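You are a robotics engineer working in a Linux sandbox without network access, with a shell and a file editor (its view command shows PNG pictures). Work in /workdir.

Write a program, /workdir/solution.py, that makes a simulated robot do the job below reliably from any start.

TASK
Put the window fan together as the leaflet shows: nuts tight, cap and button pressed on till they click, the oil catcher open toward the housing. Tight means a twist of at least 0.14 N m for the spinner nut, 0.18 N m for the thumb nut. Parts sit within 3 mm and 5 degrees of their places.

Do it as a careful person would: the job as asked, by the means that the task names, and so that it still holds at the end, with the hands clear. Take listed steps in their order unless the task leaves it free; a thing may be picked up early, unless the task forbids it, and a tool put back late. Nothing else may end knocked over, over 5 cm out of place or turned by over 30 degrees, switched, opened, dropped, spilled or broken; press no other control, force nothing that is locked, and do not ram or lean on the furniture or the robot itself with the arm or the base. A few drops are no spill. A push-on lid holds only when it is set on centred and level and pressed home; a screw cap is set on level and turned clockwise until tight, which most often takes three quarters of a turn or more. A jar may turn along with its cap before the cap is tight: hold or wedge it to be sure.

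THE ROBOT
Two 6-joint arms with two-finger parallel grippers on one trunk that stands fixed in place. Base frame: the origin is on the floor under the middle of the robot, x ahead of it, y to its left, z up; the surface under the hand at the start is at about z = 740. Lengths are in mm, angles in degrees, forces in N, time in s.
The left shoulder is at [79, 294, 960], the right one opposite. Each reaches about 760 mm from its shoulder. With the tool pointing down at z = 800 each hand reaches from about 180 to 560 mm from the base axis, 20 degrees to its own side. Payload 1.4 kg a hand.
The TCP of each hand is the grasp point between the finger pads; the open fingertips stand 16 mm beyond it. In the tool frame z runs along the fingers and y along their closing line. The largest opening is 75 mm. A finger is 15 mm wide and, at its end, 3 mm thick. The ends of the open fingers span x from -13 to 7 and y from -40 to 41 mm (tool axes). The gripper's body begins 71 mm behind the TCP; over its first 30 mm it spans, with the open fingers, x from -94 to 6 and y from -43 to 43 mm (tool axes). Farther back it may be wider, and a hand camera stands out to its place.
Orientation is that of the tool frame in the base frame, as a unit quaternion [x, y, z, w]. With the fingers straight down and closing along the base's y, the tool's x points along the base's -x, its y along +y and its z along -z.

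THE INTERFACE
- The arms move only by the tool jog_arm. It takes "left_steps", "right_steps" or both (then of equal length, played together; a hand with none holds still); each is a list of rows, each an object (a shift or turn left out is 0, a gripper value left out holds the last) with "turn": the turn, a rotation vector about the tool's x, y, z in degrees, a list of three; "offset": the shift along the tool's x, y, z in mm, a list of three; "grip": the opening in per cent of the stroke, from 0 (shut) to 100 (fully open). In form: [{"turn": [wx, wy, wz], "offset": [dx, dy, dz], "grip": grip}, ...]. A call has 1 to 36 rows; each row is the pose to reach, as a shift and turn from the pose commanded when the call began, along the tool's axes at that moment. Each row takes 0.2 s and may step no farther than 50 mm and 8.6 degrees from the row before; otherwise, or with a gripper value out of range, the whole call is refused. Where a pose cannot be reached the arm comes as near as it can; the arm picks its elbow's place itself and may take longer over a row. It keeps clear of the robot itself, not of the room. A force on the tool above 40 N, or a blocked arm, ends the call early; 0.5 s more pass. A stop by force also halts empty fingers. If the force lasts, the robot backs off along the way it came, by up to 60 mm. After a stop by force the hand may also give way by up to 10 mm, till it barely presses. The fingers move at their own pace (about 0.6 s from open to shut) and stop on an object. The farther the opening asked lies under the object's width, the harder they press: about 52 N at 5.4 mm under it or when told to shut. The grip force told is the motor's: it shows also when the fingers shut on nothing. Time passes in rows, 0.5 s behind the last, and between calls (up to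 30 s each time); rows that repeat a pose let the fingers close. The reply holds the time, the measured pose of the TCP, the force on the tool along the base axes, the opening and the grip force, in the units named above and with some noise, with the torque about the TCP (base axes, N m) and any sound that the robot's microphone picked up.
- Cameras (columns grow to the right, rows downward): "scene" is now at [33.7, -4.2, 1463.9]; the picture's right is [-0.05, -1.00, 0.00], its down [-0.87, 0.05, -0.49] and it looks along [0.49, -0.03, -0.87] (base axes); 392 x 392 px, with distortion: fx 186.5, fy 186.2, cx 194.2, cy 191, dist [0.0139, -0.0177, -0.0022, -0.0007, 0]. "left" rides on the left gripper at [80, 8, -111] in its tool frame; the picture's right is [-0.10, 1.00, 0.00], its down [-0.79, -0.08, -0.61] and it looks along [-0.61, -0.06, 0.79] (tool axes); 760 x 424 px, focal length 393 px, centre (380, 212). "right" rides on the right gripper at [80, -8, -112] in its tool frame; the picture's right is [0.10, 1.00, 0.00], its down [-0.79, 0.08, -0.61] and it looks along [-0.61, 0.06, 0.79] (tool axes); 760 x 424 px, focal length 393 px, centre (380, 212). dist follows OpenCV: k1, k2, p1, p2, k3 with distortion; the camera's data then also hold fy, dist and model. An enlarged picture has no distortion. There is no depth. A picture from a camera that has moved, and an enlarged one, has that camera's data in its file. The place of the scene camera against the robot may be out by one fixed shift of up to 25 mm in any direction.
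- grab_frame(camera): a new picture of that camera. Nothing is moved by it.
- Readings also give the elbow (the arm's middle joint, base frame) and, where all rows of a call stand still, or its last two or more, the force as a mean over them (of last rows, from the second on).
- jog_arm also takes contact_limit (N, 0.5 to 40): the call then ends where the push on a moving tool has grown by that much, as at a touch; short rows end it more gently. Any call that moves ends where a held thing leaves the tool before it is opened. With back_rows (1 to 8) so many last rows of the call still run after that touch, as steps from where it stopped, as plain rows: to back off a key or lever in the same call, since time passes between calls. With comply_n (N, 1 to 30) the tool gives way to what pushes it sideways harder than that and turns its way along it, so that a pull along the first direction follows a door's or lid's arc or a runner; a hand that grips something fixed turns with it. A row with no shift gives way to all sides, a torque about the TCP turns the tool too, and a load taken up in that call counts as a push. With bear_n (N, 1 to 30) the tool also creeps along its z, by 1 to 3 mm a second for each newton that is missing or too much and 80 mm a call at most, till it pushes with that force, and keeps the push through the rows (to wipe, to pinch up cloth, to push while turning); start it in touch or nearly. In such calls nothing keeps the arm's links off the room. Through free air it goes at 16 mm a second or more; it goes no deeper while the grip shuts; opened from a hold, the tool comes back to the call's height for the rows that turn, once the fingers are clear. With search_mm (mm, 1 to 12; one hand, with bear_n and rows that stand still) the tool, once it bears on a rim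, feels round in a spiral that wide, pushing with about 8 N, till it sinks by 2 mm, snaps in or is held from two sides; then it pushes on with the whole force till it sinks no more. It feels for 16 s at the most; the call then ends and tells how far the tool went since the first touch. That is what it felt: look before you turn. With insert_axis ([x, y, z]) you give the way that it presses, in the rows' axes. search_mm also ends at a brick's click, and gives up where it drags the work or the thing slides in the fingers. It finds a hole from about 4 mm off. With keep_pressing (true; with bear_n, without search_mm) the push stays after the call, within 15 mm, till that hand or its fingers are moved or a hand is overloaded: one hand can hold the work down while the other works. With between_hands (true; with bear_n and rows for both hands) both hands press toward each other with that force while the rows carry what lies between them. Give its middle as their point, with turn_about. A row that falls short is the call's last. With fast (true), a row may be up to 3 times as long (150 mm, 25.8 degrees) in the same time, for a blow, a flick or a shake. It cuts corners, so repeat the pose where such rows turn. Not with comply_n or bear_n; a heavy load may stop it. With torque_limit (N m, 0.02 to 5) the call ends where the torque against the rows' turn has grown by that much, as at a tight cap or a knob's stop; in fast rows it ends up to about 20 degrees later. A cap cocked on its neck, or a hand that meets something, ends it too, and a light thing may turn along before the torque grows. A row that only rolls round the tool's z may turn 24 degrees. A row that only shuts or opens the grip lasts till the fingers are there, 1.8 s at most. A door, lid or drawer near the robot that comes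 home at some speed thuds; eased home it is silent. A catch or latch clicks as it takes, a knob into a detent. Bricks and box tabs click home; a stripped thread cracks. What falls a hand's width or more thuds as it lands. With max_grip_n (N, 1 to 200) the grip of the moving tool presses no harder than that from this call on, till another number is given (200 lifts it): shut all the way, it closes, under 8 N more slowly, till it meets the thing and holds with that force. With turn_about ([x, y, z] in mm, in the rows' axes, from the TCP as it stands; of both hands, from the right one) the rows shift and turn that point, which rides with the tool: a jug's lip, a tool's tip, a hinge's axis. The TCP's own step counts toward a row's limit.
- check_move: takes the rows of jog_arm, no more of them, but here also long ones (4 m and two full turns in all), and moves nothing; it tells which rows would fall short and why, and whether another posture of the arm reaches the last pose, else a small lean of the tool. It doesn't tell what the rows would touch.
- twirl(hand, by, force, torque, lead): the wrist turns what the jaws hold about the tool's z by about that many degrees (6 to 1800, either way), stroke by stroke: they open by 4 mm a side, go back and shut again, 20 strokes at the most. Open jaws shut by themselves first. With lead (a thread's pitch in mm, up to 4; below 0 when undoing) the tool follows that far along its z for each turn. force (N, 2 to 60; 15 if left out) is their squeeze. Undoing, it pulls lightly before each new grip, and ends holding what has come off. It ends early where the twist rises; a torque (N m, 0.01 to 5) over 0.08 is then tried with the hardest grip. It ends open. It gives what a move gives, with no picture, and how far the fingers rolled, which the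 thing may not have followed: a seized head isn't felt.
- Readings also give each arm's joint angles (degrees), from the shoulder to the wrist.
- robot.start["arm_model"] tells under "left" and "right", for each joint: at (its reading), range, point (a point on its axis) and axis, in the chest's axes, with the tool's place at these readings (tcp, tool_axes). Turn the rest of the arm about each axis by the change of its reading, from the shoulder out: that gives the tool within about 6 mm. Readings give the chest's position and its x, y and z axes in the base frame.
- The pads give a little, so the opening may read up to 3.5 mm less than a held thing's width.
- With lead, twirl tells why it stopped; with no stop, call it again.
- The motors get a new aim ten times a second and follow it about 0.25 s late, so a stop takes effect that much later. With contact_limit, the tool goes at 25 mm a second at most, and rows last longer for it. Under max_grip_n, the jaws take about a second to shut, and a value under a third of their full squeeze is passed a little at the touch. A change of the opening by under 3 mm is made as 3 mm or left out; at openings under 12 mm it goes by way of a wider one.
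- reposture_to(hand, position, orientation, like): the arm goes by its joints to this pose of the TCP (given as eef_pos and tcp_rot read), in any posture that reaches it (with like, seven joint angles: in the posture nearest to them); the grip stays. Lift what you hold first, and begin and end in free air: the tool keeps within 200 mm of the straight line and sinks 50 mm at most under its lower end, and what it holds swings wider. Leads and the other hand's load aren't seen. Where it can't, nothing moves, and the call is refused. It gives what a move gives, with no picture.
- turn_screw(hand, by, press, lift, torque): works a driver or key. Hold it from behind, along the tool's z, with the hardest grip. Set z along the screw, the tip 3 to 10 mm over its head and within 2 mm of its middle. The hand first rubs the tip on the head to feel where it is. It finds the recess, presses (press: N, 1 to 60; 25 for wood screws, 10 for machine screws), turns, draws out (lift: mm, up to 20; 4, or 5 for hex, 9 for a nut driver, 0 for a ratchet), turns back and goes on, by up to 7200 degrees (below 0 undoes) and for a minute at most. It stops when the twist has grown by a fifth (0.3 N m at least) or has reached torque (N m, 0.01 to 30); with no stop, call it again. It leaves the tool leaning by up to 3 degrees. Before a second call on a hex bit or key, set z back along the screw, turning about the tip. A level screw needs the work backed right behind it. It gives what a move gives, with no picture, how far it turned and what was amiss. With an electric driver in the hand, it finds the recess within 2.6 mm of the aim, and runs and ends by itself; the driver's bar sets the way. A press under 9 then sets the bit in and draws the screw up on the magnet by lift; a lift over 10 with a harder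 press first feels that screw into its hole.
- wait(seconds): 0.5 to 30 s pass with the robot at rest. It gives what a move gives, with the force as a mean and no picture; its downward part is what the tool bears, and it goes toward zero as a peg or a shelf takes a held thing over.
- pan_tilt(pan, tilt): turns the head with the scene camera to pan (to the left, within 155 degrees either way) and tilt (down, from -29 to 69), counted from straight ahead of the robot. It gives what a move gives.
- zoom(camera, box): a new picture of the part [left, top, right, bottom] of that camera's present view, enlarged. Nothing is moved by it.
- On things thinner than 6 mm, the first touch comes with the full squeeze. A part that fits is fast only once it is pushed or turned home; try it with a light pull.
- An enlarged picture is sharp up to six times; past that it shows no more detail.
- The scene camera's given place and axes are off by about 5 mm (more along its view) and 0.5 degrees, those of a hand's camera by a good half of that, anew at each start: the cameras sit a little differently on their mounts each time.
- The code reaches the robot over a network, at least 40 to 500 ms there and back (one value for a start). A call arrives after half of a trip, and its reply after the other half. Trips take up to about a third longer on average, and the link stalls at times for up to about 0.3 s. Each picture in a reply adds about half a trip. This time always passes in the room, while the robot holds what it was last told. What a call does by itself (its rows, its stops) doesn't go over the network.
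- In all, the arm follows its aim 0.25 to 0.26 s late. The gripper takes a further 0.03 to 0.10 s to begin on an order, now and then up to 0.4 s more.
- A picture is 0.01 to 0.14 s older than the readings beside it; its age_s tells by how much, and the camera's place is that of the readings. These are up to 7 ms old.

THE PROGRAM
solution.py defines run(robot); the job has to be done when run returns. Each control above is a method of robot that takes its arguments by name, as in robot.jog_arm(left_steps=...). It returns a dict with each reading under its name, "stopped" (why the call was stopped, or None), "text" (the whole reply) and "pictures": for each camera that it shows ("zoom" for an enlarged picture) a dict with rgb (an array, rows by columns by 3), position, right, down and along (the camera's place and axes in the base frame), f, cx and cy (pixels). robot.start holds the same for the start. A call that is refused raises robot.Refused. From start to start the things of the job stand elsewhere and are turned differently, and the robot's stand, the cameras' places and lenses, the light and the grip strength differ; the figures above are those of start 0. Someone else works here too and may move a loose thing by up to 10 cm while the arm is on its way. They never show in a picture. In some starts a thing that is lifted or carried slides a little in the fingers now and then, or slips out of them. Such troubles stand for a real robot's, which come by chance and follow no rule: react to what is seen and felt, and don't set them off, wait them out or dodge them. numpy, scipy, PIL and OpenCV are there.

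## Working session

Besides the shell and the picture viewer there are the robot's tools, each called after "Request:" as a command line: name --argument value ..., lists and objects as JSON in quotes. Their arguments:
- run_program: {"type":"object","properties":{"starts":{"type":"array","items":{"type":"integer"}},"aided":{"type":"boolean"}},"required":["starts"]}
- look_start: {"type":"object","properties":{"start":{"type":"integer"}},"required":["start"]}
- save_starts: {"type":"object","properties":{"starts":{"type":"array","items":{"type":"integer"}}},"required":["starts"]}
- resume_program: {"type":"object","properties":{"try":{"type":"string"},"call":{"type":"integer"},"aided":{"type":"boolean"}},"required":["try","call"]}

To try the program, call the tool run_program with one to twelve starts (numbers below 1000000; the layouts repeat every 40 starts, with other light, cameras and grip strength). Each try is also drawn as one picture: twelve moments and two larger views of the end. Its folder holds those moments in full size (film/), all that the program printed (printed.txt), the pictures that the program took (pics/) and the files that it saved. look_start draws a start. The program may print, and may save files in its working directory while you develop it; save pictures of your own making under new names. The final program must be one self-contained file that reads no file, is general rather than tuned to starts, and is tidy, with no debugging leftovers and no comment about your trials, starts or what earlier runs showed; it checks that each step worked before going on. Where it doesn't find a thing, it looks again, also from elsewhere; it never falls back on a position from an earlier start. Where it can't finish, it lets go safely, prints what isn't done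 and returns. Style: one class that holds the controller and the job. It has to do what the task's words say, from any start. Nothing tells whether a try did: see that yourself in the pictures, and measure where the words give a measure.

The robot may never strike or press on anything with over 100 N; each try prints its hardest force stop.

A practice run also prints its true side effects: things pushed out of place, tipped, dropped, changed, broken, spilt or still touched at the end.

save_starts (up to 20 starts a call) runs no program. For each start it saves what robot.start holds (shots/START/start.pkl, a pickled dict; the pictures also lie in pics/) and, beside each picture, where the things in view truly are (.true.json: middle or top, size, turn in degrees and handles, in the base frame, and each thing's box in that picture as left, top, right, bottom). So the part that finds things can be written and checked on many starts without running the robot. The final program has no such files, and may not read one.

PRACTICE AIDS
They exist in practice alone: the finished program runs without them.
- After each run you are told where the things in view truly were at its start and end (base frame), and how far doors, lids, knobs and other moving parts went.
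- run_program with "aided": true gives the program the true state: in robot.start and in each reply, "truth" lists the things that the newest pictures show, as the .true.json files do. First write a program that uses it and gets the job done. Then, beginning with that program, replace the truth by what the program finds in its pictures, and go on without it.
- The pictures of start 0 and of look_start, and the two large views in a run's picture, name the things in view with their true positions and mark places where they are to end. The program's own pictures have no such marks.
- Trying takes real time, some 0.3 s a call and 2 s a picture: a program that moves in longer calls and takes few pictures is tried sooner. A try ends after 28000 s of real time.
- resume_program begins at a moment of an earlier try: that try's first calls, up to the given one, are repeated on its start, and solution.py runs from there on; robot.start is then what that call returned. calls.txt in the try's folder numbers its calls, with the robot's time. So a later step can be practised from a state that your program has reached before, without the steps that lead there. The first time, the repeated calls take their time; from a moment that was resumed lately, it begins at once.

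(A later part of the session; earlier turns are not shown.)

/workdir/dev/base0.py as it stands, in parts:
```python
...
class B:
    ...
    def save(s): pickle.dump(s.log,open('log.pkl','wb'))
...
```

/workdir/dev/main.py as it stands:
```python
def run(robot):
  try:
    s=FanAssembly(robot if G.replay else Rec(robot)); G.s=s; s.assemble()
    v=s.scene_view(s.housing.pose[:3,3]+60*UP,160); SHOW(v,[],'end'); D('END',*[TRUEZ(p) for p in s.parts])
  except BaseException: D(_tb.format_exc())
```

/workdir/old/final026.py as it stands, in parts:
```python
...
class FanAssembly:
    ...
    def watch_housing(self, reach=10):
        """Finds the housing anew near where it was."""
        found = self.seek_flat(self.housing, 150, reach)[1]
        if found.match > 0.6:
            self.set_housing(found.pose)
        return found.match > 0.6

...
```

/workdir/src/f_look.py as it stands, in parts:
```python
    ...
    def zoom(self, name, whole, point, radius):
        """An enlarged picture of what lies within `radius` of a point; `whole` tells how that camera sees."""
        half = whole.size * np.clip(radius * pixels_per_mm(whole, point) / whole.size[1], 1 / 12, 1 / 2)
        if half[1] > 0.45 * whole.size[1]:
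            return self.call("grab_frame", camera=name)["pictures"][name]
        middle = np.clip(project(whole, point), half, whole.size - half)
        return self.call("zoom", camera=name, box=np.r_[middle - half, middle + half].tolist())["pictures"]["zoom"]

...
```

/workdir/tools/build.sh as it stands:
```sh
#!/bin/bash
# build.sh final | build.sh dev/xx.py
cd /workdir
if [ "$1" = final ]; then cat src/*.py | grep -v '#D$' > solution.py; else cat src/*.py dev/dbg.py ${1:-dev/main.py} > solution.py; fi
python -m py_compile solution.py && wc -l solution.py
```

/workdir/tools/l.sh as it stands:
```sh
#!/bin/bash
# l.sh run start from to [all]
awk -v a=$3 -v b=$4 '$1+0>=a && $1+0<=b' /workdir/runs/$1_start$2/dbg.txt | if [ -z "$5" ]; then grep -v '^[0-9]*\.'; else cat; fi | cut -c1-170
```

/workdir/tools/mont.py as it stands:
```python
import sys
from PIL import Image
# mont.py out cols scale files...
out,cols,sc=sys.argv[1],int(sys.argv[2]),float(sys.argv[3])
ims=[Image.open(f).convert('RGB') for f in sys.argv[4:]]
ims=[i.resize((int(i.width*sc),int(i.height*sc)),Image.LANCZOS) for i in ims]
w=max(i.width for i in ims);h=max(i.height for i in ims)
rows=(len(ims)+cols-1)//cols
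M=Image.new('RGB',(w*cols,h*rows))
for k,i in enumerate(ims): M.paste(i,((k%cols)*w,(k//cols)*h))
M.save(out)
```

Request:
resume_program --try "026_start32" --call 569 --aided true

```text
start 32: the program ran to its end; ended at 1116 s after 1 calls; force stops 0; side effects: fan guard is still touched; fan nut is still touched; picture: runs/029_start32/film.png
truly, at the start (base frame, mm): window fan housing middle [600.0, -33.0, 799.0], turned -93.0 degrees; brass spacer middle [403.0, 298.0, 746.0], turned 168.0 degrees; grease ring middle [738.0, 326.0, 775.0], turned 59.0 degrees; fan wheel middle [527.0, 181.0, 765.0], turned -90.0 degrees; fan guard middle [682.0, -418.0, 780.0], turned -3.0 degrees; oil catcher middle [398.0, 194.0, 765.0], turned -152.0 degrees; spinner nut middle [397.0, -296.0, 753.0], turned -21.0 degrees; thumb nut middle [529.0, -181.0, 752.0], turned -101.0 degrees; thumb nut middle [486.0, -216.0, 758.0], turned -167.0 degrees; guard cap middle [331.0, -405.0, 746.0], turned 43.0 degrees; speed button middle [459.0, -452.0, 760.0], turned -164.0 degrees; fan guard board middle [614.0, -330.0, 745.0], turned -90.0 degrees
truly, at the end (base frame, mm): window fan housing middle [446.0, -46.0, 800.0], turned -92.0 degrees; brass spacer middle [468.0, -47.0, 772.0], turned 153.0 degrees; grease ring middle [468.0, -47.0, 796.0], turned -7.0 degrees; fan wheel middle [467.0, -48.0, 793.0], turned -122.0 degrees; fan guard middle [466.0, -47.0, 837.0], turned 88.0 degrees; oil catcher middle [398.0, 194.0, 765.0], turned -152.0 degrees; thumb nut middle [304.0, -234.0, 748.0], turned -79.0 degrees; guard cap middle [331.0, -405.0, 746.0], turned 43.0 degrees; speed button middle [459.0, -452.0, 760.0], turned -164.0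 degrees; fan wheel board middle [601.0, 265.0, 751.0], turned -96.0 degrees; leaflet middle [875.0, -45.0, 873.0], turned -90.0 degrees; fan guard board middle [614.0, -330.0, 745.0], turned -90.0 degrees
t: 1115.2
left_eef_pos: [528.4, 51.1, 859.7]
left_tcp_rot: [-0.093, 0.962, 0.102, 0.234]
left_contact_force: [-4.4, -0.3, 0.4]
left_wrist_torque: [0.89, -0.62, -0.61]
left_grip_width: 36.0
left_grasp_force: 0.1
left_joint angles: [33.1, 59.6, 0.0, 43.4, 62.0, 115.8, 40.6]
left_elbow: [267.9, 165.0, 1093.0]
right_eef_pos: [174.0, -497.8, 1077.5]
right_tcp_rot: [0.494, 0.855, -0.078, 0.137]
right_contact_force: [-0.7, 0.0, 0.1]
right_wrist_torque: [-0.02, -0.03, 0.02]
right_grip_width: 35.3
right_grasp_force: 0.0
right_joint angles: [-60.1, -12.2, 0.0, 92.2, 81.8, 89.9, -0.1]
right_elbow: [42.1, -268.9, 1217.8]
left joints allow a turn about the tool's z of: [40.0, -70.0]
chest position: [-0.1, 0.1, 959.9]
chest axes: [[1.0, 0.0, 0.0002], [0.0, 1.0, 0.0], [-0.0002, 0.0, 1.0]]
head pan, tilt: [0.0, 60.1]
[('window fan housing', [446.0, -45.0, 800.0], -92.0), ('thumb nut', [304.0, -234.0, 748.0], -79.0), ('thumb nut', [553.0, 34.0, 859.0], -170.0)]
```

```bash
cd /workdir && tools/build.sh final >/dev/null
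cat src/b_shape.py; sed -n 1,58p src/d_vision.py
```

```text
# ---------------------------------------------------------------- shapes


def hull(points, grow=0.0):
    """The half-spaces of the convex hull of some points."""
    planes = np.unique(ConvexHull(np.asarray(points, float)).equations.round(4), axis=0)
    planes[:, 3] -= grow
    return planes


def circle(radius, z, count=24):
    a = np.arange(count) * 2 * np.pi / count
    return np.c_[radius * np.cos(a), radius * np.sin(a), np.full(count, float(z))]


def corners(low, high):
    return grid(*zip(low, high))


def samples(a, b, spacing):
    count = max(1, int(np.linalg.norm(np.subtract(b, a)) / spacing + 0.37))
    return np.add(a, np.outer((np.arange(count) + 0.5) / count, np.subtract(b, a)))


def new_shape(spacing=4.0):
    """A rigid thing: samples of its edges, and the convex solids that it is made of.

    A row of `edges` holds a point, its tangent, the normals of its two faces, its rounding and its weight.
    A row of `limbs` holds a point on an axis along z, and the radius and the normal's slope there.
    A grille has `bars`: points on its light bars, and as many in the gaps beside them.
    """
    return Record(spacing=spacing, edges=np.zeros((0, 14)), limbs=np.zeros((0, 5)), solids=[], bars=None)


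def add_solid(shape, points, hollow=None, shrink=0.4):
    """A convex body, perhaps with a convex hollow. It is kept a little small, not to hide its own edges."""
    points = np.asarray(points, float)
    middle = (points.min(0) + points.max(0)) / 2
    shape.solids.append(Record(points=points, planes=hull(points, -shrink), middle=middle,
                               hollow=None if hollow is None else hull(hollow, shrink),
                               radius=np.linalg.norm(points - middle, axis=1).max()))
    return shape


def add_edge(shape, points, tangent, one, other, rounding, weight):
    tangent, one, other = (np.broadcast_to(v, points.shape) for v in (tangent, one, other))
    core = points - rounding * (one + other) / (1 + (one * other).sum(1, keepdims=True))
    shape.edges = np.r_[shape.edges, np.c_[core, tangent, one, other, np.tile((rounding, weight), (len(points), 1))]]


def add_line(shape, a, b, one=UP, other=UP, rounding=0.0, weight=1.0):
    add_edge(shape, samples(a, b, shape.spacing), unit(np.subtract(b, a)), one, other, rounding, weight)


def add_box(shape, low, high, rounding=0.0, recess=None, foot=1.0):
    """A box; `recess` is the low and high corner of a hollow in its top, `foot` the weight of its lowest edges."""
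    bounds, axes = np.array([low, high], float), np.eye(3)
    for along, i, j in itertools.product(range(3), (0, 1), (0, 1)):
        u, v = (along + 1) % 3, (along + 2) % 3
        ends = bounds + np.outer((rounding, -rounding), axes[along])
        ends[:, u], ends[:, v] = bounds[i, u], bounds[j, v]
        add_line(shape, *ends, axes[u] * (2 * i - 1), axes[v] * (2 * j - 1), rounding,
                 foot if ends[1, 2] == low[2] else 1.0)
    for along, i in itertools.product((0, 1), (0, 1)) if recess else ():
        ends = np.array(recess, float)
        ends[:, 1 - along], ends[:, 2] = ends[i, 1 - along], high[2]
        add_line(shape, *ends, UP, axes[1 - along] * (1 - 2 * i))
    return add_solid(shape, corners(low, high), recess and corners(*recess), 0.3 + 0.3 * rounding)


def add_lathe(shape, profile, at=(0.0, 0.0), bore=None, solid=True):
    """A round body. The profile runs from its foot outward, up and inward: (radius, z[, rounding[, weight]])."""
    at = np.r_[at, 0.0]
    rows = np.array([tuple(p) + (0.0, 1.0)[len(p) - 2:] for p in profile])
    runs = unit(np.diff(rows[:, :2], axis=0))
    normals = np.c_[runs[:, 1], -runs[:, 0]]
    for (radius, z, rounding, weight), one, other in zip(rows[1:-1], normals, normals[1:]):
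        out = circle(1.0, 0.0, max(12, int(2 * np.pi * radius / shape.spacing)))
        add_edge(shape, at + radius * out + z * UP, np.cross(UP, out), one[0] * out + one[1] * UP,
                 other[0] * out + other[1] * UP, rounding, weight)
    for a, b, run, normal in zip(rows, rows[1:], runs, normals):
        if normal[0] > 0.5:
            for radius, z in samples(a[:2] + a[2] * run, b[:2] - b[2] * run, shape.spacing):
                shape.limbs = np.r_[shape.limbs, [[at[0], at[1], z, radius, normal[1] / normal[0]]]]
    if solid:
        body = np.concatenate([at + circle(r - 0.3 * k, z, 32) for r, z, k, _ in rows])
        hollow = bore and at + np.r_[circle(bore * 1.005, -50, 32), circle(bore * 1.005, 200, 32)]
        add_solid(shape, body, hollow, 0.3 + 0.2 * rows[:, 2].max())
    return shape


def ray_span(planes, eye, rays):
    """From where to where, in parts of their length, rays run inside some half-spaces."""
    slope = rays @ planes[:, :3].T
    t = -(planes[:, :3] @ eye + planes[:, 3]) / np.where(np.abs(slope) < 1e-9, 1e-9, slope)
    return np.where(slope <= -1e-9, t, 0).max(1).clip(0, 1), np.where(slope > -1e-9, t, 1).min(1).clip(0, 1)


def hidden(shape, eye, points):
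    """Which points the shape hides from the eye."""
    rays = points - eye
    ways, found = unit(rays), np.zeros(len(points), bool)
    for solid in shape.solids:
        sight = solid.middle - eye
        near = ~found & (sight @ sight - (ways @ sight) ** 2 < solid.radius ** 2)
        if near.any():
            first, last = ray_span(solid.planes, eye, rays[near])
            hit = first < last
            if solid.hollow is not None:
                a, b = ray_span(solid.hollow, eye, rays[near])
                hit &= (a > first) | (b < last)
            found[near] = hit
    return found


def outline(shape, eye):
    """What shows from the eye: points, their tangents and their weights."""
    core, tangent, one, other = (shape.edges[:, k:k + 3] for k in (0, 3, 6, 9))
    rounding, weight = shape.edges[:, 12], shape.edges[:, 13]
    middle, sight = unit(one + other), eye - core
    facing = ((sight * one).sum(1) > rounding).astype(int) + ((sight * other).sum(1) > rounding)
    out = unit(np.cross(tangent, sight))
    out *= np.sign((out * middle).sum(1, keepdims=True))
    found = [(core + rounding[:, None] * np.where((facing == 1)[:, None], out, middle), tangent,
              weight * (facing > 0) / np.where(facing == 1, 1.0, 1.0 + 2 * rounding ** 2))]
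    axis, radius, slope = shape.limbs[:, :3], shape.limbs[:, 3], shape.limbs[:, 4]
    sight = eye - axis
    cosine = (radius - slope * sight[:, 2]) / np.maximum(np.hypot(sight[:, 0], sight[:, 1]), 1e-6)
    for side in (-1, 1):
        a = np.arctan2(sight[:, 1], sight[:, 0]) + side * np.arccos(cosine.clip(-1, 1))
        out = np.c_[np.cos(a), np.sin(a), np.zeros(len(a))]
        found.append((axis + radius[:, None] * out, unit(UP - slope[:, None] * out), np.abs(cosine) < 1))
    points, tangent, weight = (np.concatenate(column) for column in zip(*found))
    weight = weight * np.sqrt(1.0001 - (tangent * unit(points - eye)).sum(1) ** 2)
    keep = weight > 0.02
    keep[keep] = ~hidden(shape, eye, points[keep])
    return points[keep], tangent[keep], weight[keep]


def clearance(poses, balls, things, enough=15.0):
    """For each pose, about how far some balls (x, y, z, radius) that ride on it keep from the table and the things."""
    points = np.einsum("nij,bj->nbi", poses[:, :3, :3], balls[:, :3]) + poses[:, None, :3, 3]
    gaps = np.minimum(points[..., 2] - TABLE, enough + balls[:, 3])
    span = (np.linalg.norm(balls[:, :3], axis=1) + balls[:, 3]).max() + enough
    for thing in things:
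        local = None
        for solid in thing.shape.solids:
            apart = np.linalg.norm(poses[:, :3, 3] - carry(thing.pose, solid.middle), axis=1)
            if apart.min(initial=1e9) > span + solid.radius:
                continue
            local = carry(inverse(thing.pose), points) if local is None else local
            near = (np.abs(local - solid.middle) - (solid.points.max(0) - solid.middle)).max(-1) < gaps
            gap = (local[near] @ solid.planes[:, :3].T + solid.planes[:, 3]).max(-1)
            if solid.hollow is not None:
                gap = np.maximum(gap, -(local[near] @ solid.hollow[:, :3].T + solid.hollow[:, 3]).max(-1))
            gaps[near] = np.minimum(gaps[near], gap - 0.4)
    return (gaps - balls[:, 3]).min(1)


# ---------------------------------------------------------------- pictures

OPPONENT = np.array([[0.33, 0.34, 0.33], [0.6, -0.6, 0], [0.3, 0.3, -0.6]], np.float32)


def given_pose(picture):
    u, _, v = np.linalg.svd(np.array([picture["right"], picture["down"], picture["along"]]).T)
    return pose(picture["position"], u @ v)


def new_view(picture, camera):
    """A picture, and the record that holds its camera's true pose."""
    rgb = np.asarray(picture["rgb"], np.float32)
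    return Record(rgb=rgb, image=cv2.GaussianBlur(rgb, (0, 0), 0.9) @ OPPONENT.T, camera=camera, f=picture["f"],
                  centre=np.array([picture["cx"], picture["cy"]]) - 0.5, size=np.array(rgb.shape[1::-1]), fields={})


def project(view, points):
    local = carry(inverse(view.camera.pose), points)
    return local[..., :2] / np.maximum(local[..., 2:], 1) * view.f + view.centre


def margin(view, pixels):
    return np.minimum(pixels, view.size - 1 - pixels).min(-1)


def pixels_per_mm(view, point):
    return view.f / max(carry(inverse(view.camera.pose), point)[2], 50)


def sample(image, pixels):
    return cv2.remap(image, pixels.astype(np.float32), None, cv2.INTER_LINEAR, borderMode=cv2.BORDER_REPLICATE)


def guess(shape, T, spread, frame=None):
    """A pose to be fitted: it may shift and turn by about `spread` along and about the axes of `frame`."""
    return Record(shape=shape, pose=T, spread=np.array(spread, float), frame=pose(T[:3, 3]) if frame is None else frame,
                  first=T, step=np.zeros(6), match=0.0, support=0.0, seen=0.0)


def traced(view, thing, screens=()):
    """The outline of a thing in a view, as far as the screens leave it free: points, pixels, directions, weights."""
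    eye = view.camera.pose[:3, 3]
    points, tangent, weight = outline(thing.shape, carry(inverse(thing.pose), eye))
    points, tangent = carry(thing.pose, points), tangent @ thing.pose[:3, :3].T
    pixels = project(view, points)
    keep = margin(view, pixels) > 3
    for screen in screens:
        local = inverse(screen.pose)
        keep[keep] = ~hidden(screen.shape, carry(local, eye), carry(local, points[keep]))
    return points[keep], pixels[keep], unit(project(view, points + 0.1 * tangent) - pixels)[keep], weight[keep]


def edge_field(image, blur):
    """The strength and doubled direction of the edges at each pixel, spread by `blur`."""
    gx, gy = (cv2.Sobel(image, cv2.CV_32F, *order, scale=1 / 8) for order in ((1, 0), (0, 1)))
    xx, yy, xy = (gx * gx).sum(2), (gy * gy).sum(2), (gx * gy).sum(2)
    strength = np.sqrt(xx + yy) + 1e-6
```

```bash
cd /workdir && cat src/g_plan.py; grep -n -A32 "^def fan_housing" src/c_things.py
```

```text
    # ------------------------------------------------------------ choosing grasps

    def awkwardness(self, arm, tools, opening, things, rise):
        """A cost for each tool pose, reached from `rise` above: it grows with lean, near joint limits and things."""
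        shape, tools = tools.shape[:-2], tools.reshape(-1, 4, 4)
        cost = np.full(len(tools), np.inf)
        keep = np.flatnonzero((tools[:, 2, 2] < -0.45) & (np.abs(tools[:, 2, 1]) < 0.55))
        low = tools[keep]
        high = shifts(rise * way_off(low)) @ low
        joints, spare = self.reach(arm, low)
        spare, across = np.minimum(spare, self.reach(arm, high)[1]), (-SIDE[arm.hand] * joints[:, 0] - 45).clip(0)
        keep, low, high, spare, across = (a[spare > 6] for a in (keep, low, high, spare, across))
        gap = clearance(low, gripper_balls(opening), things, 5.0)
        keep, low, high, spare, across, gap = (a[gap > 0.8] for a in (keep, low, high, spare, across, gap))
        gap = np.minimum(gap, clearance(high, gripper_balls(opening), self.fixtures, 5.0)).clip(0.01)
        lean = np.degrees(np.arccos(-low[:, 2, 2].clip(-1, 1)))
        cost[keep] = (lean / 30) ** 2 + lean / 60 + 8 * np.abs(low[:, 2, 1]) + 12 / spare + 3 / gap + across / 20
        return (cost + self.wariness(arm, tools)).reshape(shape)

    @staticmethod
    def wariness(arm, tools):
        """A cost for tool poses like those in which the present step has met with trouble."""
        return sum(1.5 * np.exp(-(((tools - mishap) / (0.5, 0.5, 0.5, 80)) ** 2).sum((1, 2))) for mishap in arm.mishaps)

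    def hidden_share(self, arm, part, tools):
        """How much of a lying part other things hide from a hand's camera, for some tool poses."""
        eyes = (tools @ true_mount(arm.hand, arm.errors))[:, :3, 3]
        frames = [(thing.shape, inverse(thing.pose)) for thing in self.obstacles(part, *self.boards, *self.fixtures)]
        return np.mean([np.any([hidden(shape, carry(T, point), carry(T, eyes)) for shape, T in frames], 0)
                        for point in carry(part.pose, part.middle) + circle(part.radius, 0, 6)], 0)

    def station(self, part, T, seated=False):
        """For a pose of a part: what each way of holding it costs there, by arm, and the tool pose that does so."""
        tools, things = T @ grasps_of(part), [*self.obstacles(part), Record(shape=part.shape, pose=T)]
        opening, rise = (part.width + 8, part.engage + 22) if seated else (part.width + 12, HOVER)
        # A loose part may fall the last bit onto its seat, and beside a thin one the fingers may brush the ground.
        slack = shift(z=5 if seated and not part.fastening else 1.5 * (part.middle[2] < 3))
        cost = np.array([self.awkwardness(arm, slack @ tools, opening, things, rise) for arm in self.arms])
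        cost += 0.12 * (part.grips[:, 2] - part.grips[:, 2].min())[:, None, None, None]
        if T is part.pose and not part.band:
            for arm, costs in zip(self.arms, cost):
                possible = np.isfinite(costs)
                costs[possible] += 8 * self.hidden_share(arm, part, shift(z=HOVER) @ tools[possible])
        if seated and isinstance(part.fastening, float):
            cost = np.mean([np.roll(cost, k, 3) for k in range(7)], 0)
        best = cost.argmin(3)[:, :, :, None]
        return Record(cost=np.take_along_axis(cost, best, 3) * (2 if seated and part.fastening else 1), seated=seated,
                      tools=np.take_along_axis(tools[None], best[..., None, None], 3))

    def free_spots(self, part):
        """Where a part may be put down: one place near it and one that both arms reach."""
        spots, size = [], np.linalg.norm(part.body[:, :2], axis=1).max()
        bare = np.maximum(likeness(self.chart.hues, TABLE_COLOUR), likeness(self.chart.hues, BOARD_COLOUR))
        bare = cv2.blur(bare, (41, 41))
        points = grid(range(230, 520, 30), range(-480, 481, 30), (BOARD_TOP + 6,))
        rim = np.r_[circle(size, 0), circle(size / 2, 0, 12), circle(0, 0, 1)]
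        raised = [Record(shape=t.shape, pose=shift(z=100) @ t.pose) for t in self.obstacles(part, *self.boards)]
        room = clearance(shifts(points + 100 * UP), np.c_[rim, np.zeros(len(rim))], raised, 70)
        for point, free in zip(points[room > 20], room[room > 20]):
            inside = max((BOARD_HALF - np.abs(carry(inverse(board.pose), point)[:2])).min() for board in self.boards)
            if inside > 45 or inside < -part.radius - 25 and bare[tuple(chart_cells(self.chart, point))] > 0.3:
                spots.append((np.r_[point[:2], BOARD_TOP if inside > 0 else TABLE], 70 - min(free, 1.5 * abs(inside))))

        def stretch(spot):
            return [max(0, abs(np.linalg.norm((spot - arm_base(hand))[:2]) - 330) - 50) for hand in SIDE]

        for trouble in (lambda spot: min(stretch(spot)) + 0.2 * np.linalg.norm(spot - part.pose[:3, 3]),
                        lambda spot: max(stretch(spot))):
            if spots:
                yield min(spots, key=lambda s: trouble(s[0]) + 2 * s[1])[0]

    def plan(self, part):
        """The next carry of a part: to its seat or, to take it anew, to a free spot. Gives arm, grasp and end pose."""
        start, goal = self.station(part, part.pose), self.station(part, self.housing.pose @ part.seat, True)
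        due = part is next(other for other in self.parts if not other.done)
        best, stations = ((start.cost + goal.cost).min() if due else np.inf, goal), []
        yaws = np.array([turn(z=a) for a in range(0, 360, 45)])
        flat, on_side = yaws[:{EARED: 4, SQUARE: 8}.get(part.turns, 1)], [] if part.band else yaws @ turn(x=-90)
        same_side_up = flat @ turn(x=180 * (part.pose[2, 2] < 0))
        first, second = (on_side, same_side_up) if part.turns == SQUARE else (flat, on_side)
        for lyings, good in ((first, 11), (second, 40)):
            if best[0] < good:
                break
            for spot, lying in itertools.product(self.free_spots(part), lyings):
                middle = spot - UP * carry(lying, part.body - part.middle)[:, 2].min()
                stations.append(self.station(part, pose(middle) @ lying @ pose(-part.middle)))
            drops = [self.leaning(station) for station in stations] if not part.band else stations
            rest = np.array([(station.cost + goal.cost).min() for station in stations])
            rest = [min(own, *((station.cost + drop.cost).min() + other for drop, other in zip(drops, rest)))
                    for station, own in zip(stations, rest)]
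            best = min([best, *(((start.cost + drop.cost).min() + own, drop) for drop, own in zip(drops, rest))],
                       key=lambda b: b[0])
        D("plan", part.name, best[0], "direct", (start.cost + goal.cost).min(), "pick", start.cost.min(), "place", goal.cost.min(), best[1].seated)  #D
        if not np.isfinite(best[0]):
            self.forget(part, doubt=True)
            raise RuntimeError("no hand can take it as it lies")
        way = np.unravel_index((start.cost + best[1].cost).argmin(), start.cost.shape)
        D("  way", self.arms[way[0]].hand, part.grips[way[1]], way[2] * 5 - 180, self.reach(self.arms[way[0]], start.tools[way])[0].round(), self.reach(self.arms[way[0]], best[1].tools[way])[0].round())  #D
        return Record(arm=self.arms[way[0]], grasp=inverse(part.pose) @ start.tools[way], end=best[1].tools[way],
                      seated=best[1].seated)

    @staticmethod
    def leaning(station):
        """The same station for a small part that may be let go leaning a little, and settles by itself."""
        costs = np.array([np.roll(station.cost, k, 2) + abs(k) for k in range(-2, 3)])
        tools, best = np.array([np.roll(station.tools, k, 2) for k in range(-2, 3)]), costs.argmin(0)[None]
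        return Record(cost=costs.min(0), tools=np.take_along_axis(tools, best[..., None, None], 0)[0], seated=False)

    def stroke_for(self, part):
        """The arm and the tool poses, 10 degrees apart, for a long clockwise stroke round a nut that is nearly home."""
        tools, best = (self.housing.pose @ part.seat @ grasps_of(part))[-1, 36:46, ::-1, 0], (-np.inf, None, None)
        for arm in self.arms:
            costs = self.awkwardness(arm, tools, part.width + 9, self.obstacles(part), 25)
            for ring, cost in zip(tools.reshape(-1, 36, 4, 4), costs.reshape(-1, 36)):
                for first, count in itertools.product(np.flatnonzero(np.isfinite(cost)), range(5, 23)):
                    run = np.arange(first, first + count) % 36
                    merit = -40 / count - cost[run].max()
                    if merit > best[0]:
                        best = merit, arm, ring[run]
        require(best[1], "no hand can turn it")
        return best[1:]

132:def fan_housing():
133-    housing = kind("housing", housing_shape(), (0.38, 0.02, 0.07, 0.1, 0.05, 0.05), np.eye(4), 0, (), turns=LOPSIDED,
134-                   band=(83, 110))
135-    housing.radius = 105.0
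136-    return housing
137-
138-
139-def fan_parts():
140-    """The parts in the leaflet's order."""
141-    ring = round_shape(3.0, [(76.4, 30), (76.4, 0), (78, 0), (80, 36)],
142-                       [(79.8, 40), (79.8, 52), (76.4, 52), (76.4, 40)],
143-                       [(80, 36), (89, 36), (89, 38), (80, 41)], bore=76.4)
144-    spinner = round_shape(1.2, [(4, 5), (4, 0), (15.85, 0), (15.85, 16.2),
145-                                (11.3, 22.2, 0, 0.3), (0.5, 26, 0, 0), (0, 26)])
146-    thumb_nut = round_shape(1.0, [(3.2, 2), (3.6, 0), (8, 0), (8, 4)],
147-                            [(8, 4), (13.1, 4), (13.1, 16), (4.2, 16, 0, 0.5), (3.2, 15), (3.2, 5)], bore=4.2)
148-    cap = round_shape(1.2, [(3.5, 5), (3.5, 0), (16.72, 0), (16.72, 10.7, 0.5), (8, 12.6, 0, 0), (0, 13)])
149-    button = round_shape(1.0, [(3.5, 5), (3.5, 0), (12.2, 0), (12.2, 12, 0, 0.5), (12.2, 17.9), (10.06, 20), (0, 20)])
150-    catcher = add_box(new_shape(2.0), (-25, -25, 0), (25, 25, 26), 2.8, ((-22, -22, 3), (22, 22, 40)))
151-    return [
152-        kind("brass spacer", round_shape(1.0, bush(11, 12), bore=5.5), (-0.35, 0.24, 1.0, 0.3, 0.08, 0.22),
153-             seat=shift(z=20.5), width=22, grips=on_axis(8, 10, 12), engage=61, weight=0.35),
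154-        kind("grease ring", ring, (-0.35, -0.01, -0.02, 0.17, 0.05, 0.05), band=(78, 94),
155-             seat=shift(z=25), width=3.5, grips=grid((0,), (-78.1, 78.1), (48, 51)), engage=35, weight=0.9),
156-        kind("fan wheel", wheel_shape(), BLUE, band=(8, 68),
157-             seat=shift(z=32.5), width=40, grips=on_axis(24, 27), engage=49, weight=0.6),
158-        kind("red washer", round_shape(1.0, bush(13, 5), bore=5.5), (-0.42, 0.86, 0.6, 0.3, 0.2, 0.2),
159-             seat=shift(z=62.5), width=26, grips=on_axis(6, 8), engage=19),
160-        kind("spinner nut", spinner, (0.38, 0, -0.01, 0.14, 0.07, 0.08),
161-             seat=shift(z=67.5), width=31, grips=on_axis(9, 11, 13), engage=14, fastening=0.14),
162-        kind("fan guard", guard_shape(), (0.27, 0.01, 0.06, 0.16, 0.06, 0.07), band=(25, 95), turns=EARED,
163-             seat=shift(z=62), width=40, grips=on_axis(48, 50), engage=16, weight=1.2),
164-        *(kind("thumb nut", thumb_nut, (-0.95, 0, -0.03, 0.3, 0.08, 0.1),
```

```bash
cd /workdir && tools/l.sh 027 32 589 632 all | cut -c1-120; cat > tools/t_sway.py <<'EOF'
import glob,re,numpy as np,sys
rows=[]
for f in sorted(sum((glob.glob(f'/workdir/runs/{r}_start*/dbg.txt') for r in sys.argv[1:]),[])):
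    cur=None
    for l in open(f):
        w=l.split()
        if len(w)<2: continue
        if w[1]=='stroke': cur=dict(n=f.split('/')[-2][1:].replace('_start',':'),at=w[0],hand=w[2][0],len=int(w[3]),tilt=float(w[4]),s=[],h=[],tw=[]); rows.append(cur)
        elif cur and w[1] in('DONE','TROUBLE'): cur['end']=w[1][0]; cur=None
        elif cur and w[1]=='settle': cur['s'].append([float(x) for x in re.findall(r'\[(.*?)\]',l)[0].split()])
        elif cur and w[1]=='spin': cur['h'].append(float(w[6])); cur['tw'].append(float(w[4]))
for r in rows: r['score']=np.abs(np.array(r['s'] or [[0,0,0]])).max()
print(len(rows))
for r in sorted(rows,key=lambda r:-r['score'])[:22]:
    print(r['n'],r['at'],r['hand'],r['len'],int(r['tilt']),'strokes',len(r['h']),'settles',len(r['s']),'max',np.abs(r['s']).max(0),'h',min(r['h'] or [0]),max(r['h'] or [0]),'tw',min(r['tw'] or [0]),r.get('end'))
print([(t,sum(round(r['tilt'])==t for r in rows),round(np.mean([r['score'] for r in rows if round(r['tilt'])==t] or [0]),1)) for t in range(0,50,5)])
EOF
python3 tools/t_sway.py 019 020 021 022 023 024 025 027
```

```text
589  seat using 0.90 78 [1.3 0.6 -0.4 -0.4] guard 0.85 371 [1.1 0.5 -1.3 -0.2] part 0.96 [0.5 0.8 0.1 -0. 0.2 -0. ]
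589  gap [-0.2 -0. 4.9] 0.23 T[0,1,5]/0/-158
593.   settle [-0.3 -0.1 1.9] [0.05 0.37 -0.34 0.12 0.07 -0.01]
595.   spin 90 True -5.14 0.01 2.03 T[0,1,5]/0/112
599.   settle [-0.2 -1.2 0.6] [0.03 -0.43 1.03 -0.72 -0.25 -0.01]
601.   spin 180 True -0.69 0.08 4.89 T[0,1,4]/0/21
604.   settle [-0.6 0.1 0.4] [-0.06 0.19 -0.22 -0.01 -0.28 0. ]
606.   spin 270 True -1.63 0.04 2.84 T[0,1,4]/0/-68
611.   spin 360 True -0.03 0.07 3.04 T[0,1,4]/0/-157
614.   settle [0.1 -0.7 -0.2] [-0.05 -0.61 1.23 -0.84 -0.32 0. ]
616.   spin 450 True 0.07 0.07 1.23 T[0,1,4]/0/114
619.   settle [-0.4 0.5 -0.9] [-0.02 -0.4 0.65 -0.59 0.02 -0.02]
621.   spin 540 True -0.64 0.06 -1.45 T[0,1,3]/0/25
626.   spin 630 True 0.02 0.02 1.71 T[0,1,3]/0/-64
629.   settle [-0.4 -0.2 -0.7] [0.04 -0.18 0.22 -0.24 0.08 0.43]
631.   spin 720 True 0.07 0.07 0.61 T[0,1,3]/0/-154
214
22:64 498 l 11 40 strokes 22 settles 8 max [11.4  8.5  6.1] h -2.01 4.55 tw -1.5 T
19:20 295 l 18 10 strokes 26 settles 27 max [4.4 2.6 9.7] h -7.06 8.48 tw -0.06 D
20:58 561 r 11 45 strokes 22 settles 13 max [3.  1.8 7.6] h -0.71 5.63 tw -0.04 D
27:32 583 l 10 35 strokes 26 settles 15 max [1.9 1.2 7. ] h -3.98 4.89 tw -5.14 D
21:52 625 r 11 45 strokes 22 settles 19 max [2.  1.9 6.9] h -3.32 4.85 tw -4.2 D
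25:109 294 l 21 10 strokes 22 settles 18 max [3.  2.8 6.6] h -0.74 6.72 tw 0.0 D
19:28 637 r 17 10 strokes 28 settles 12 max [2.6 2.6 6.5] h -4.5 3.55 tw -0.03 D
23:93 536 r 11 40 strokes 25 settles 19 max [2.3 2.5 6.5] h -5.97 4.16 tw -1.01 D
21:63 547 l 14 25 strokes 35 settles 6 max [1.7 1.1 6.3] h -1.84 4.75 tw -1.1 D
24:105 674 r 10 40 strokes 31 settles 10 max [1.2 1.  6.3] h -1.19 10.62 tw -0.11 D
21:46 297 l 18 10 strokes 26 settles 21 max [4.  1.9 6.2] h -3.6 6.53 tw -0.0 D
25:106 538 l 12 40 strokes 29 settles 12 max [1.6 1.7 5.9] h -2.53 4.62 tw -0.89 D
22:82 716 l 20 10 strokes 24 settles 26 max [2.5 2.8 5.8] h -3.53 5.03 tw -0.02 D
23:84 292 l 19 10 strokes 25 settles 18 max [2.9 2.3 5.8] h -1.7 5.28 tw 0.01 D
23:86 521 l 14 25 strokes 44 settles 10 max [2.  2.  5.8] h -5.78 5.71 tw -0.9 D
23:91 546 r 11 45 strokes 27 settles 5 max [1.6 0.5 5.8] h -5.99 4.7 tw -0.85 D
24:97 303 r 21 5 strokes 22 settles 26 max [2.8 2.1 5.8] h -1.25 7.0 tw -0.02 D
22:59 569 l 11 35 strokes 23 settles 5 max [1.6 1.5 5.5] h -2.2 4.18 tw -0.49 D
24:100 315 l 20 10 strokes 23 settles 28 max [3.1 3.5 5.5] h -2.54 11.04 tw -0.02 D
24:103 321 l 22 10 strokes 21 settles 34 max [4.2 1.5 5.5] h -1.1 8.29 tw -0.01 D
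24:100 538 l 13 30 strokes 39 settles 9 max [2.6 2.  5.4] h -0.61 8.94 tw -0.98 D
24:99 333 l 19 10 strokes 24 settles 26 max [2.9 2.6 5.3] h -1.52 6.42 tw -0.02 D
[(0, 64, np.float64(1.2)), (5, 52, np.float64(3.7)), (10, 22, np.float64(5.3)), (15, 8, np.float64(3.0)), (20, 5, np.float64(4.1)), (25, 10, np.float64(3.3)), (30, 7, np.float64(4.1)), (35, 19, np.float64(3.9)), (40, 19, np.float64(4.5)), (45, 8, np.float64(5.6))]
```

```bash
cd /workdir && awk '/^498 stroke/{on=1} on' runs/022_start64/dbg.txt | awk '{a[NR]=$0} /TROUBLE/&&!t{t=NR} END{for(i=t-16;i<t+22;i++) print a[i]}' | cut -c1-150; ls runs/022_start64/*.pkl; grep -n -B1 -A22 "^def gripper_balls" src/c_things.py; grep -n -A4 "^# A finger's edge" src/c_things.py; grep -n "^PAD_POINT" src/*.py;  grep -n -A10 "^def grasps_of" src/c_things.py; sed -n 164,167p src/c_things.py
```

```text
566.   spin 1500 True 0.07 0.07 0.38 
570.   spin 1600 True 0.03 0.03 0.17 
574.   spin 1700 True 0.03 0.03 -2.01 
578.   spin 1800 True -0.01 -0.01 0.43 
582.   spin 1900 True 0.06 0.06 -0.63 
586.   spin 2000 True 0.04 0.04 0.39 
589.   settle [0.7 0.6 1. ] [-0.01 -0.19 0.54 -0.41 0.3 0.18]
591.   spin 2100 True 0.00 0.00 -0.83 
594.   settle [-0. 0.3 0.9] [0. -0.29 0.8 -0.79 0.13 0.18]
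596 TEXT ['stopped in row 10 (left hand): the torque grew by the amount asked; the commanded pose is now the measured one']
598.   spin 2190 False -0.01 -0.01 0.74 
601.   settle [-11.4 8.5 -5.6] [-0.04 0.28 -0.25 -3.37 0.37 -0.55]
602.   settle [-11. 8.2 -5.5] [-0.04 0.1 0.15 -3.69 0.37 -0.4 ]
603.   settle [-11.3 8.2 -6. ] [-0.04 0.1 0.06 -3.64 0.37 -0.28]
604.   settle [-11.3 8.2 -5.9] [-0.04 0.1 0.07 -3.64 0.37 -0.26]
605.   settle [-11.3 8.1 -6.1] [-0.04 0.1 0.01 -3.57 0.35 -0.25]
605 TROUBLE the hand doesn't get to its place
607 stroke left 11 35.01
611  seat using 0.95 72 [1.7 -0.2 -1.4 -0.4] guard 0.89 320 [1.5 -0.9 -1.5 -0.2] part 0.92 [0.2 0.2 -5.7 0.1 0.2 -0. ]
611  gap [-0.4 -0. -0.4] 0.43 
616 TEXT ['stopped in row 3 (left hand): the torque grew by the amount asked; the commanded pose is now the measured one']
618.   spin 20 False -0.34 0.00 -1.20 
621.   settle [0.9 -1.8 -4.1] [0.14 -0.46 -0.2 0.86 0.05 -0.02]
622.   settle [-1.2 0.5 -0.9] [0.03 0.19 -0.51 0.23 0.08 -0.02]
624   tighten 2 0.24 0.24 
625   tighten 4 0.27 0.27 
626   tighten 6 0.25 0.25 
627   tighten 8 0.24 0.24 
628   tighten 10 0.40 0.41 
629   tighten 12 0.32 0.32 
630   tighten 14 0.40 0.40 
631   tighten 16 0.41 0.46 
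632   tighten 18 0.46 0.46 
637  seat using 0.95 85 [1.3 0.5 -0.9 -0.4] guard 0.84 408 [1.3 -0.2 -1.3 -0.1] part 0.86 [0.2 0.8 -1.3 -0. 0. -0. ]
637  gap [-0.3 0. -0.7] 0.14 
637 DONE thumb nut  t 1178.80
637 plan thumb nut 3.86 direct 3.86 pick 1.22 place 2.59 True
637   way right [0. 0. 9.] 0 [2. 55. 74. 48. -0. 83.] [32. 31. 91. 54. -1. -51.]
runs/022_start64/log.pkl
runs/022_start64/snap.pkl
33-
34:def gripper_balls(opening):
35-    """Balls that fill the fingers, the gripper's body, its camera and the wrist."""
36-    tip, heel = (5.2, 1.4, 14.5, 1.4), (-3.5, 1.4, 14.5, 1.4)
37-    front, rear = (3.6, 3.6, -12, 3.6), (-26, 3.6, -13, 3.6)
38-    rods = [(tip, tip), (heel, heel), (tip, heel), (tip, front), (front, (-4, 13, -56, 12)),
39-            (heel, rear), (rear, (-66, 10, -62, 10)), ((0, 1.6, 12, 1.6), (-35, 11, -58, 11))]
40-    finger = np.concatenate([samples(a, b, 0.8 * (a[3] + b[3])) for a, b in rods]) + (0, opening / 2, 0, 0)
41-    camera = carry(shift(80, 0, -112) @ turn(y=-37.7), grid((-11, 11), (-21, -7, 7, 21), (-12, 12)))
42-    return np.r_[finger, finger * (1, -1, 1, 1), grid((-80, -55, -30, -5), (-33, -11, 11, 33), (-72,), (14,)),
43-                 grid((-91,), range(-40, 41, 10), (-58,), (5,)), grid((-44,), (0,), (-115, -160, -200, -240), (45,)),
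44-                 grid((20, 45), (0,), (-108,), (15,)), grid((80,), (-8, 8), (-112,), (14,)),
45-                 np.c_[camera, np.full(len(camera), 3)]]
46-
47-
48-def free_run(tool, way, thing):
49-    """How far the shut fingers go along a way till they meet a thing."""
50-    return np.argmax(clearance(shifts(np.outer(range(60), way)) @ tool, gripper_balls(SHUT), [thing]) < 0)
51-
52-
53-def housing_shape():
54-    shape = add_box(new_shape(4.0), (-105, -105, 0), (105, 105, HOUSING_TOP), 1.0, foot=0.3)
55-    shape.solids[0].hollow = hull(np.r_[circle(BORE + 0.5, 6.3, 48), circle(BORE + 0.5, 200, 48)], 0.5)
56-    add_lathe(shape, [(100, HOUSING_TOP), (BORE, HOUSING_TOP, 1.0), (BORE, 6.3, 0, 0.2), (0, 6.3)], solid=False)
13:# A finger's edge as its camera sees it; y counts from the face of the pad.
14-FINGER_EDGE = np.array([(7, 21, -45), (7, 7.2, -12.1), (6.3, 2.8, 15.7), (6.3, 0, 15.7), (-4.1, 0, 15.7),
15-                        (-9.8, -0.4, 8), (-21.3, 0.2, -3), (-33, 0.9, -17), (-45, 1.6, -31)])
16-FINGER_ROOT = np.array([(7, 0, -63), (7, 27, -63), (-75, 0, -63)])
17-FINGER_BACK = np.array([(-4.1, 2.8, 15.7), (7, 0, -12.1), (-33, 7.2, -17)])
src/c_things.py:12:PAD_POINT = np.array([0.5, 0.0, 10.0])
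193:def grasps_of(part):
194-    """Tool poses in a part's frame, by grip point, tilt, turn under which the part sits the same, and other turn."""
195-    yaws = np.array([turn(z=a) for a in range(0, 360, 10)])
196-    yaws = yaws[None, ::9] if part.turns == SQUARE else yaws.reshape(part.turns, -1, 4, 4)
197-    tilts = np.array([tool_down(0, tilt) @ pose(-PAD_POINT) for tilt in range(-180, 180, 5)])
198-    return yaws @ (shifts(part.grips)[:, None] @ tilts)[:, :, None, None]
199-
200-
201-def way_off(tools):
202-    """The upward direction in which open fingers leave what lies between them."""
203-    closing = tools[..., :3, 1]
        *(kind("thumb nut", thumb_nut, (-0.95, 0, -0.03, 0.3, 0.08, 0.1),
               seat=shift(*at, 102), width=26, grips=on_axis(9, 11, 13), engage=12, fastening=0.18) for at in STUDS),
        kind("guard cap", cap, BLUE,
             seat=shift(z=115), width=34, grips=on_axis(8, 10), engage=7, fastening="click"),
```

```bash
cd /workdir && python3 - <<'EOF'
from PIL import Image
out=Image.new('RGB',(1280,800))
for k,r in enumerate(('029','028')):
    im=Image.open(f'/workdir/runs/{r}_start32/film.png'); print(im.size)
    out.paste(im.crop((0,im.size[1]-400,1280,im.size[1])),(0,400*k))
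out.save('/workdir/tmp/m.png')
EOF
sed -n '547,576p' runs/026_start32/calls.txt | awk '{printf "%s:%.1f ", $1, $2-p; p=$2}'
```

```text
(1280, 1000)
(1280, 1000)
547:1071.8 548:1.8 549:1.7 550:2.2 551:1.4 552:1.3 553:2.8 554:1.3 555:3.0 556:1.3 557:2.8 558:1.3 559:3.0 560:1.3 561:2.7 562:1.4 563:1.3 564:2.9 565:1.4 566:2.8 567:1.4 568:2.9 569:1.4 570:1.3 571:1.3 572:1.4 573:1.3 574:1.4 575:2.3 576:4.8 
```

View /workdir/tmp/m.png

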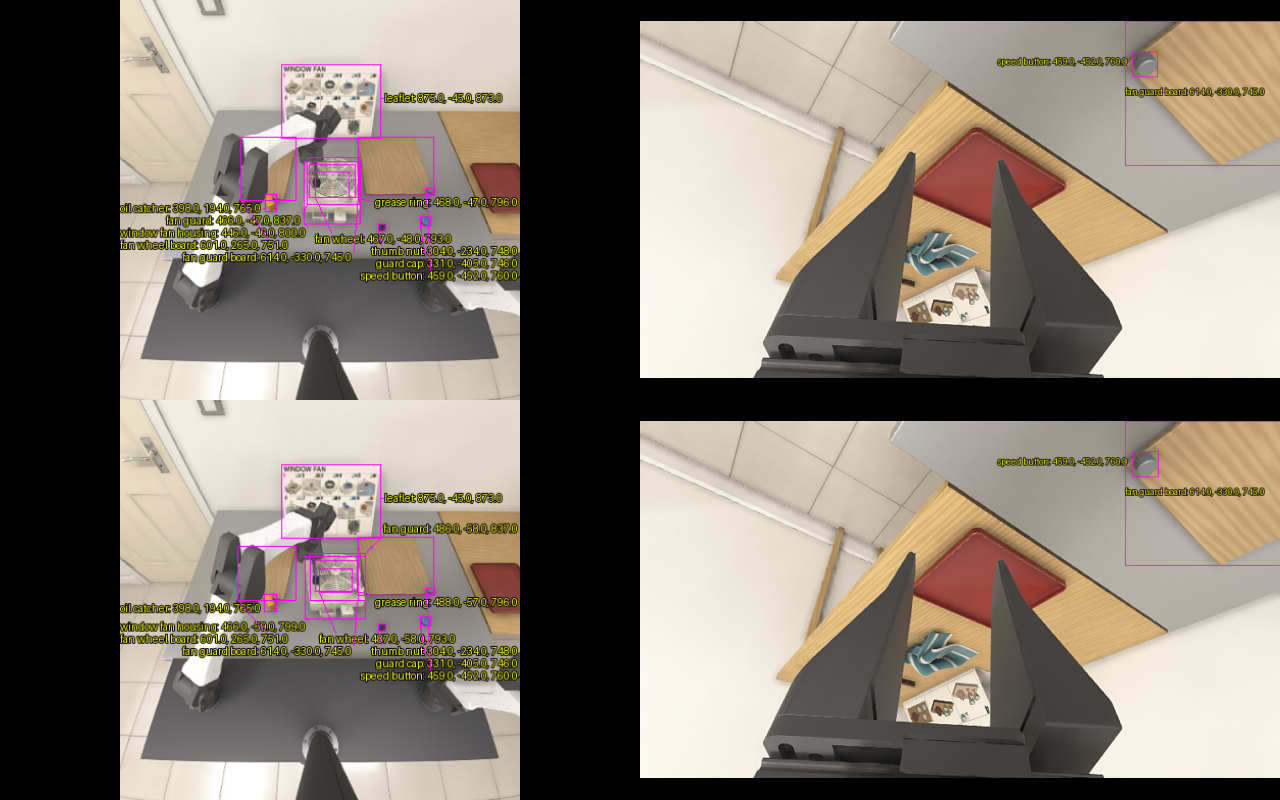

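```bash
cd /workdir && cat > solution.py <<'EOF'
def run(robot):
    print([l for l in robot.start["text"].split("\n") if l.startswith("left")])
    robot.zoom(camera="left", box=[230, 60, 530, 230])
EOF
```

```text
(no output)
```

Request:
resume_program --try "026_start32" --call 567

```text
start 32: the program ran to its end; ended at 1111 s after 1 calls; force stops 0; side effects: none; picture: runs/030_start32/film.png
truly, at the start (base frame, mm): window fan housing middle [600.0, -33.0, 799.0], turned -93.0 degrees; brass spacer middle [403.0, 298.0, 746.0], turned 168.0 degrees; grease ring middle [738.0, 326.0, 775.0], turned 59.0 degrees; fan wheel middle [527.0, 181.0, 765.0], turned -90.0 degrees; fan guard middle [682.0, -418.0, 780.0], turned -3.0 degrees; oil catcher middle [398.0, 194.0, 765.0], turned -152.0 degrees; spinner nut middle [397.0, -296.0, 753.0], turned -21.0 degrees; thumb nut middle [529.0, -181.0, 752.0], turned -101.0 degrees; thumb nut middle [486.0, -216.0, 758.0], turned -167.0 degrees; guard cap middle [331.0, -405.0, 746.0], turned 43.0 degrees; speed button middle [459.0, -452.0, 760.0], turned -164.0 degrees; fan guard board middle [614.0, -330.0, 745.0], turned -90.0 degrees
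truly, at the end (base frame, mm): window fan housing middle [444.0, -43.0, 799.0], turned -93.0 degrees; brass spacer middle [465.0, -44.0, 772.0], turned 152.0 degrees; grease ring middle [466.0, -45.0, 796.0], turned -8.0 degrees; fan wheel middle [465.0, -46.0, 793.0], turned -123.0 degrees; fan guard middle [465.0, -45.0, 837.0], turned 87.0 degrees; oil catcher middle [398.0, 194.0, 765.0], turned -152.0 degrees; thumb nut middle [304.0, -234.0, 748.0], turned -79.0 degrees; thumb nut middle [553.0, 34.0, 859.0], turned -157.0 degrees; guard cap middle [331.0, -405.0, 746.0], turned 43.0 degrees; speed button middle [459.0, -452.0, 760.0], turned -164.0 degrees; fan wheel board middle [601.0, 265.0, 751.0], turned -96.0 degrees; leaflet middle [875.0, -45.0, 873.0], turned -90.0 degrees; fan guard board middle [614.0, -330.0, 745.0], turned -90.0 degrees
['left_eef_pos: [556.8, 46.6, 868.1]', 'left_tcp_rot: [0.565, 0.772, -0.198, 0.213]', 'left_contact_force: [0.9, -0.3, 0.9]', 'left_mean force: [0.44, -0.4, 0.29]', 'left_wrist_torque: [0.01, -0.02, 0.0]', 'left_grip_width: 36.0', 'left_grasp_force: 0.0', 'left_joint angles: [21.9, 61.7, 0.0, 38.6, 59.7, 62.0, -45.5]', 'left_elbow: [293.9, 206.1, 1084.9]', "left joints allow a turn about the tool's z of: [70.0, -30.0]"]
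```

Request:
resume_program --try "026_start32" --call 568

```text
start 32: the program ran to its end; ended at 1114 s after 1 calls; force stops 0; side effects: fan guard is still touched; fan nut is still touched; picture: runs/031_start32/film.png
truly, at the start (base frame, mm): window fan housing middle [600.0, -33.0, 799.0], turned -93.0 degrees; brass spacer middle [403.0, 298.0, 746.0], turned 168.0 degrees; grease ring middle [738.0, 326.0, 775.0], turned 59.0 degrees; fan wheel middle [527.0, 181.0, 765.0], turned -90.0 degrees; fan guard middle [682.0, -418.0, 780.0], turned -3.0 degrees; oil catcher middle [398.0, 194.0, 765.0], turned -152.0 degrees; spinner nut middle [397.0, -296.0, 753.0], turned -21.0 degrees; thumb nut middle [529.0, -181.0, 752.0], turned -101.0 degrees; thumb nut middle [486.0, -216.0, 758.0], turned -167.0 degrees; guard cap middle [331.0, -405.0, 746.0], turned 43.0 degrees; speed button middle [459.0, -452.0, 760.0], turned -164.0 degrees; fan guard board middle [614.0, -330.0, 745.0], turned -90.0 degrees
truly, at the end (base frame, mm): window fan housing middle [444.0, -43.0, 799.0], turned -93.0 degrees; grease ring middle [466.0, -45.0, 796.0], turned -8.0 degrees; fan wheel middle [465.0, -46.0, 793.0], turned -123.0 degrees; fan guard middle [465.0, -45.0, 837.0], turned 87.0 degrees; oil catcher middle [398.0, 194.0, 765.0], turned -152.0 degrees; thumb nut middle [304.0, -234.0, 748.0], turned -79.0 degrees; thumb nut middle [553.0, 34.0, 859.0], turned -170.0 degrees; guard cap middle [331.0, -405.0, 746.0], turned 43.0 degrees; speed button middle [459.0, -452.0, 760.0], turned -164.0 degrees; fan wheel board middle [601.0, 265.0, 751.0], turned -96.0 degrees; leaflet middle [875.0, -45.0, 873.0], turned -90.0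 degrees; fan guard board middle [614.0, -330.0, 745.0], turned -90.0 degrees
['left_eef_pos: [528.4, 52.1, 859.1]', 'left_tcp_rot: [-0.076, 0.963, 0.105, 0.235]', 'left_contact_force: [-10.2, 4.8, -0.5]', 'left_wrist_torque: [0.7, -0.65, -0.58]', 'left_grip_width: 36.0', 'left_grasp_force: 0.1', 'left_joint angles: [33.1, 59.1, 0.0, 44.6, 60.9, 115.9, 38.6]', 'left_elbow: [266.9, 165.0, 1095.0]', "left joints allow a turn about the tool's z of: [160.0, -70.0]"]
```

```bash
cd /workdir && tools/build.sh final; python3 tools/mont.py tmp/m.png 2 0.9 $(ls runs/030_start32/pics/*zoom.png | tail -1) $(ls runs/031_start32/pics/*zoom.png | tail -1)
```

```text
2073 solution.py
```

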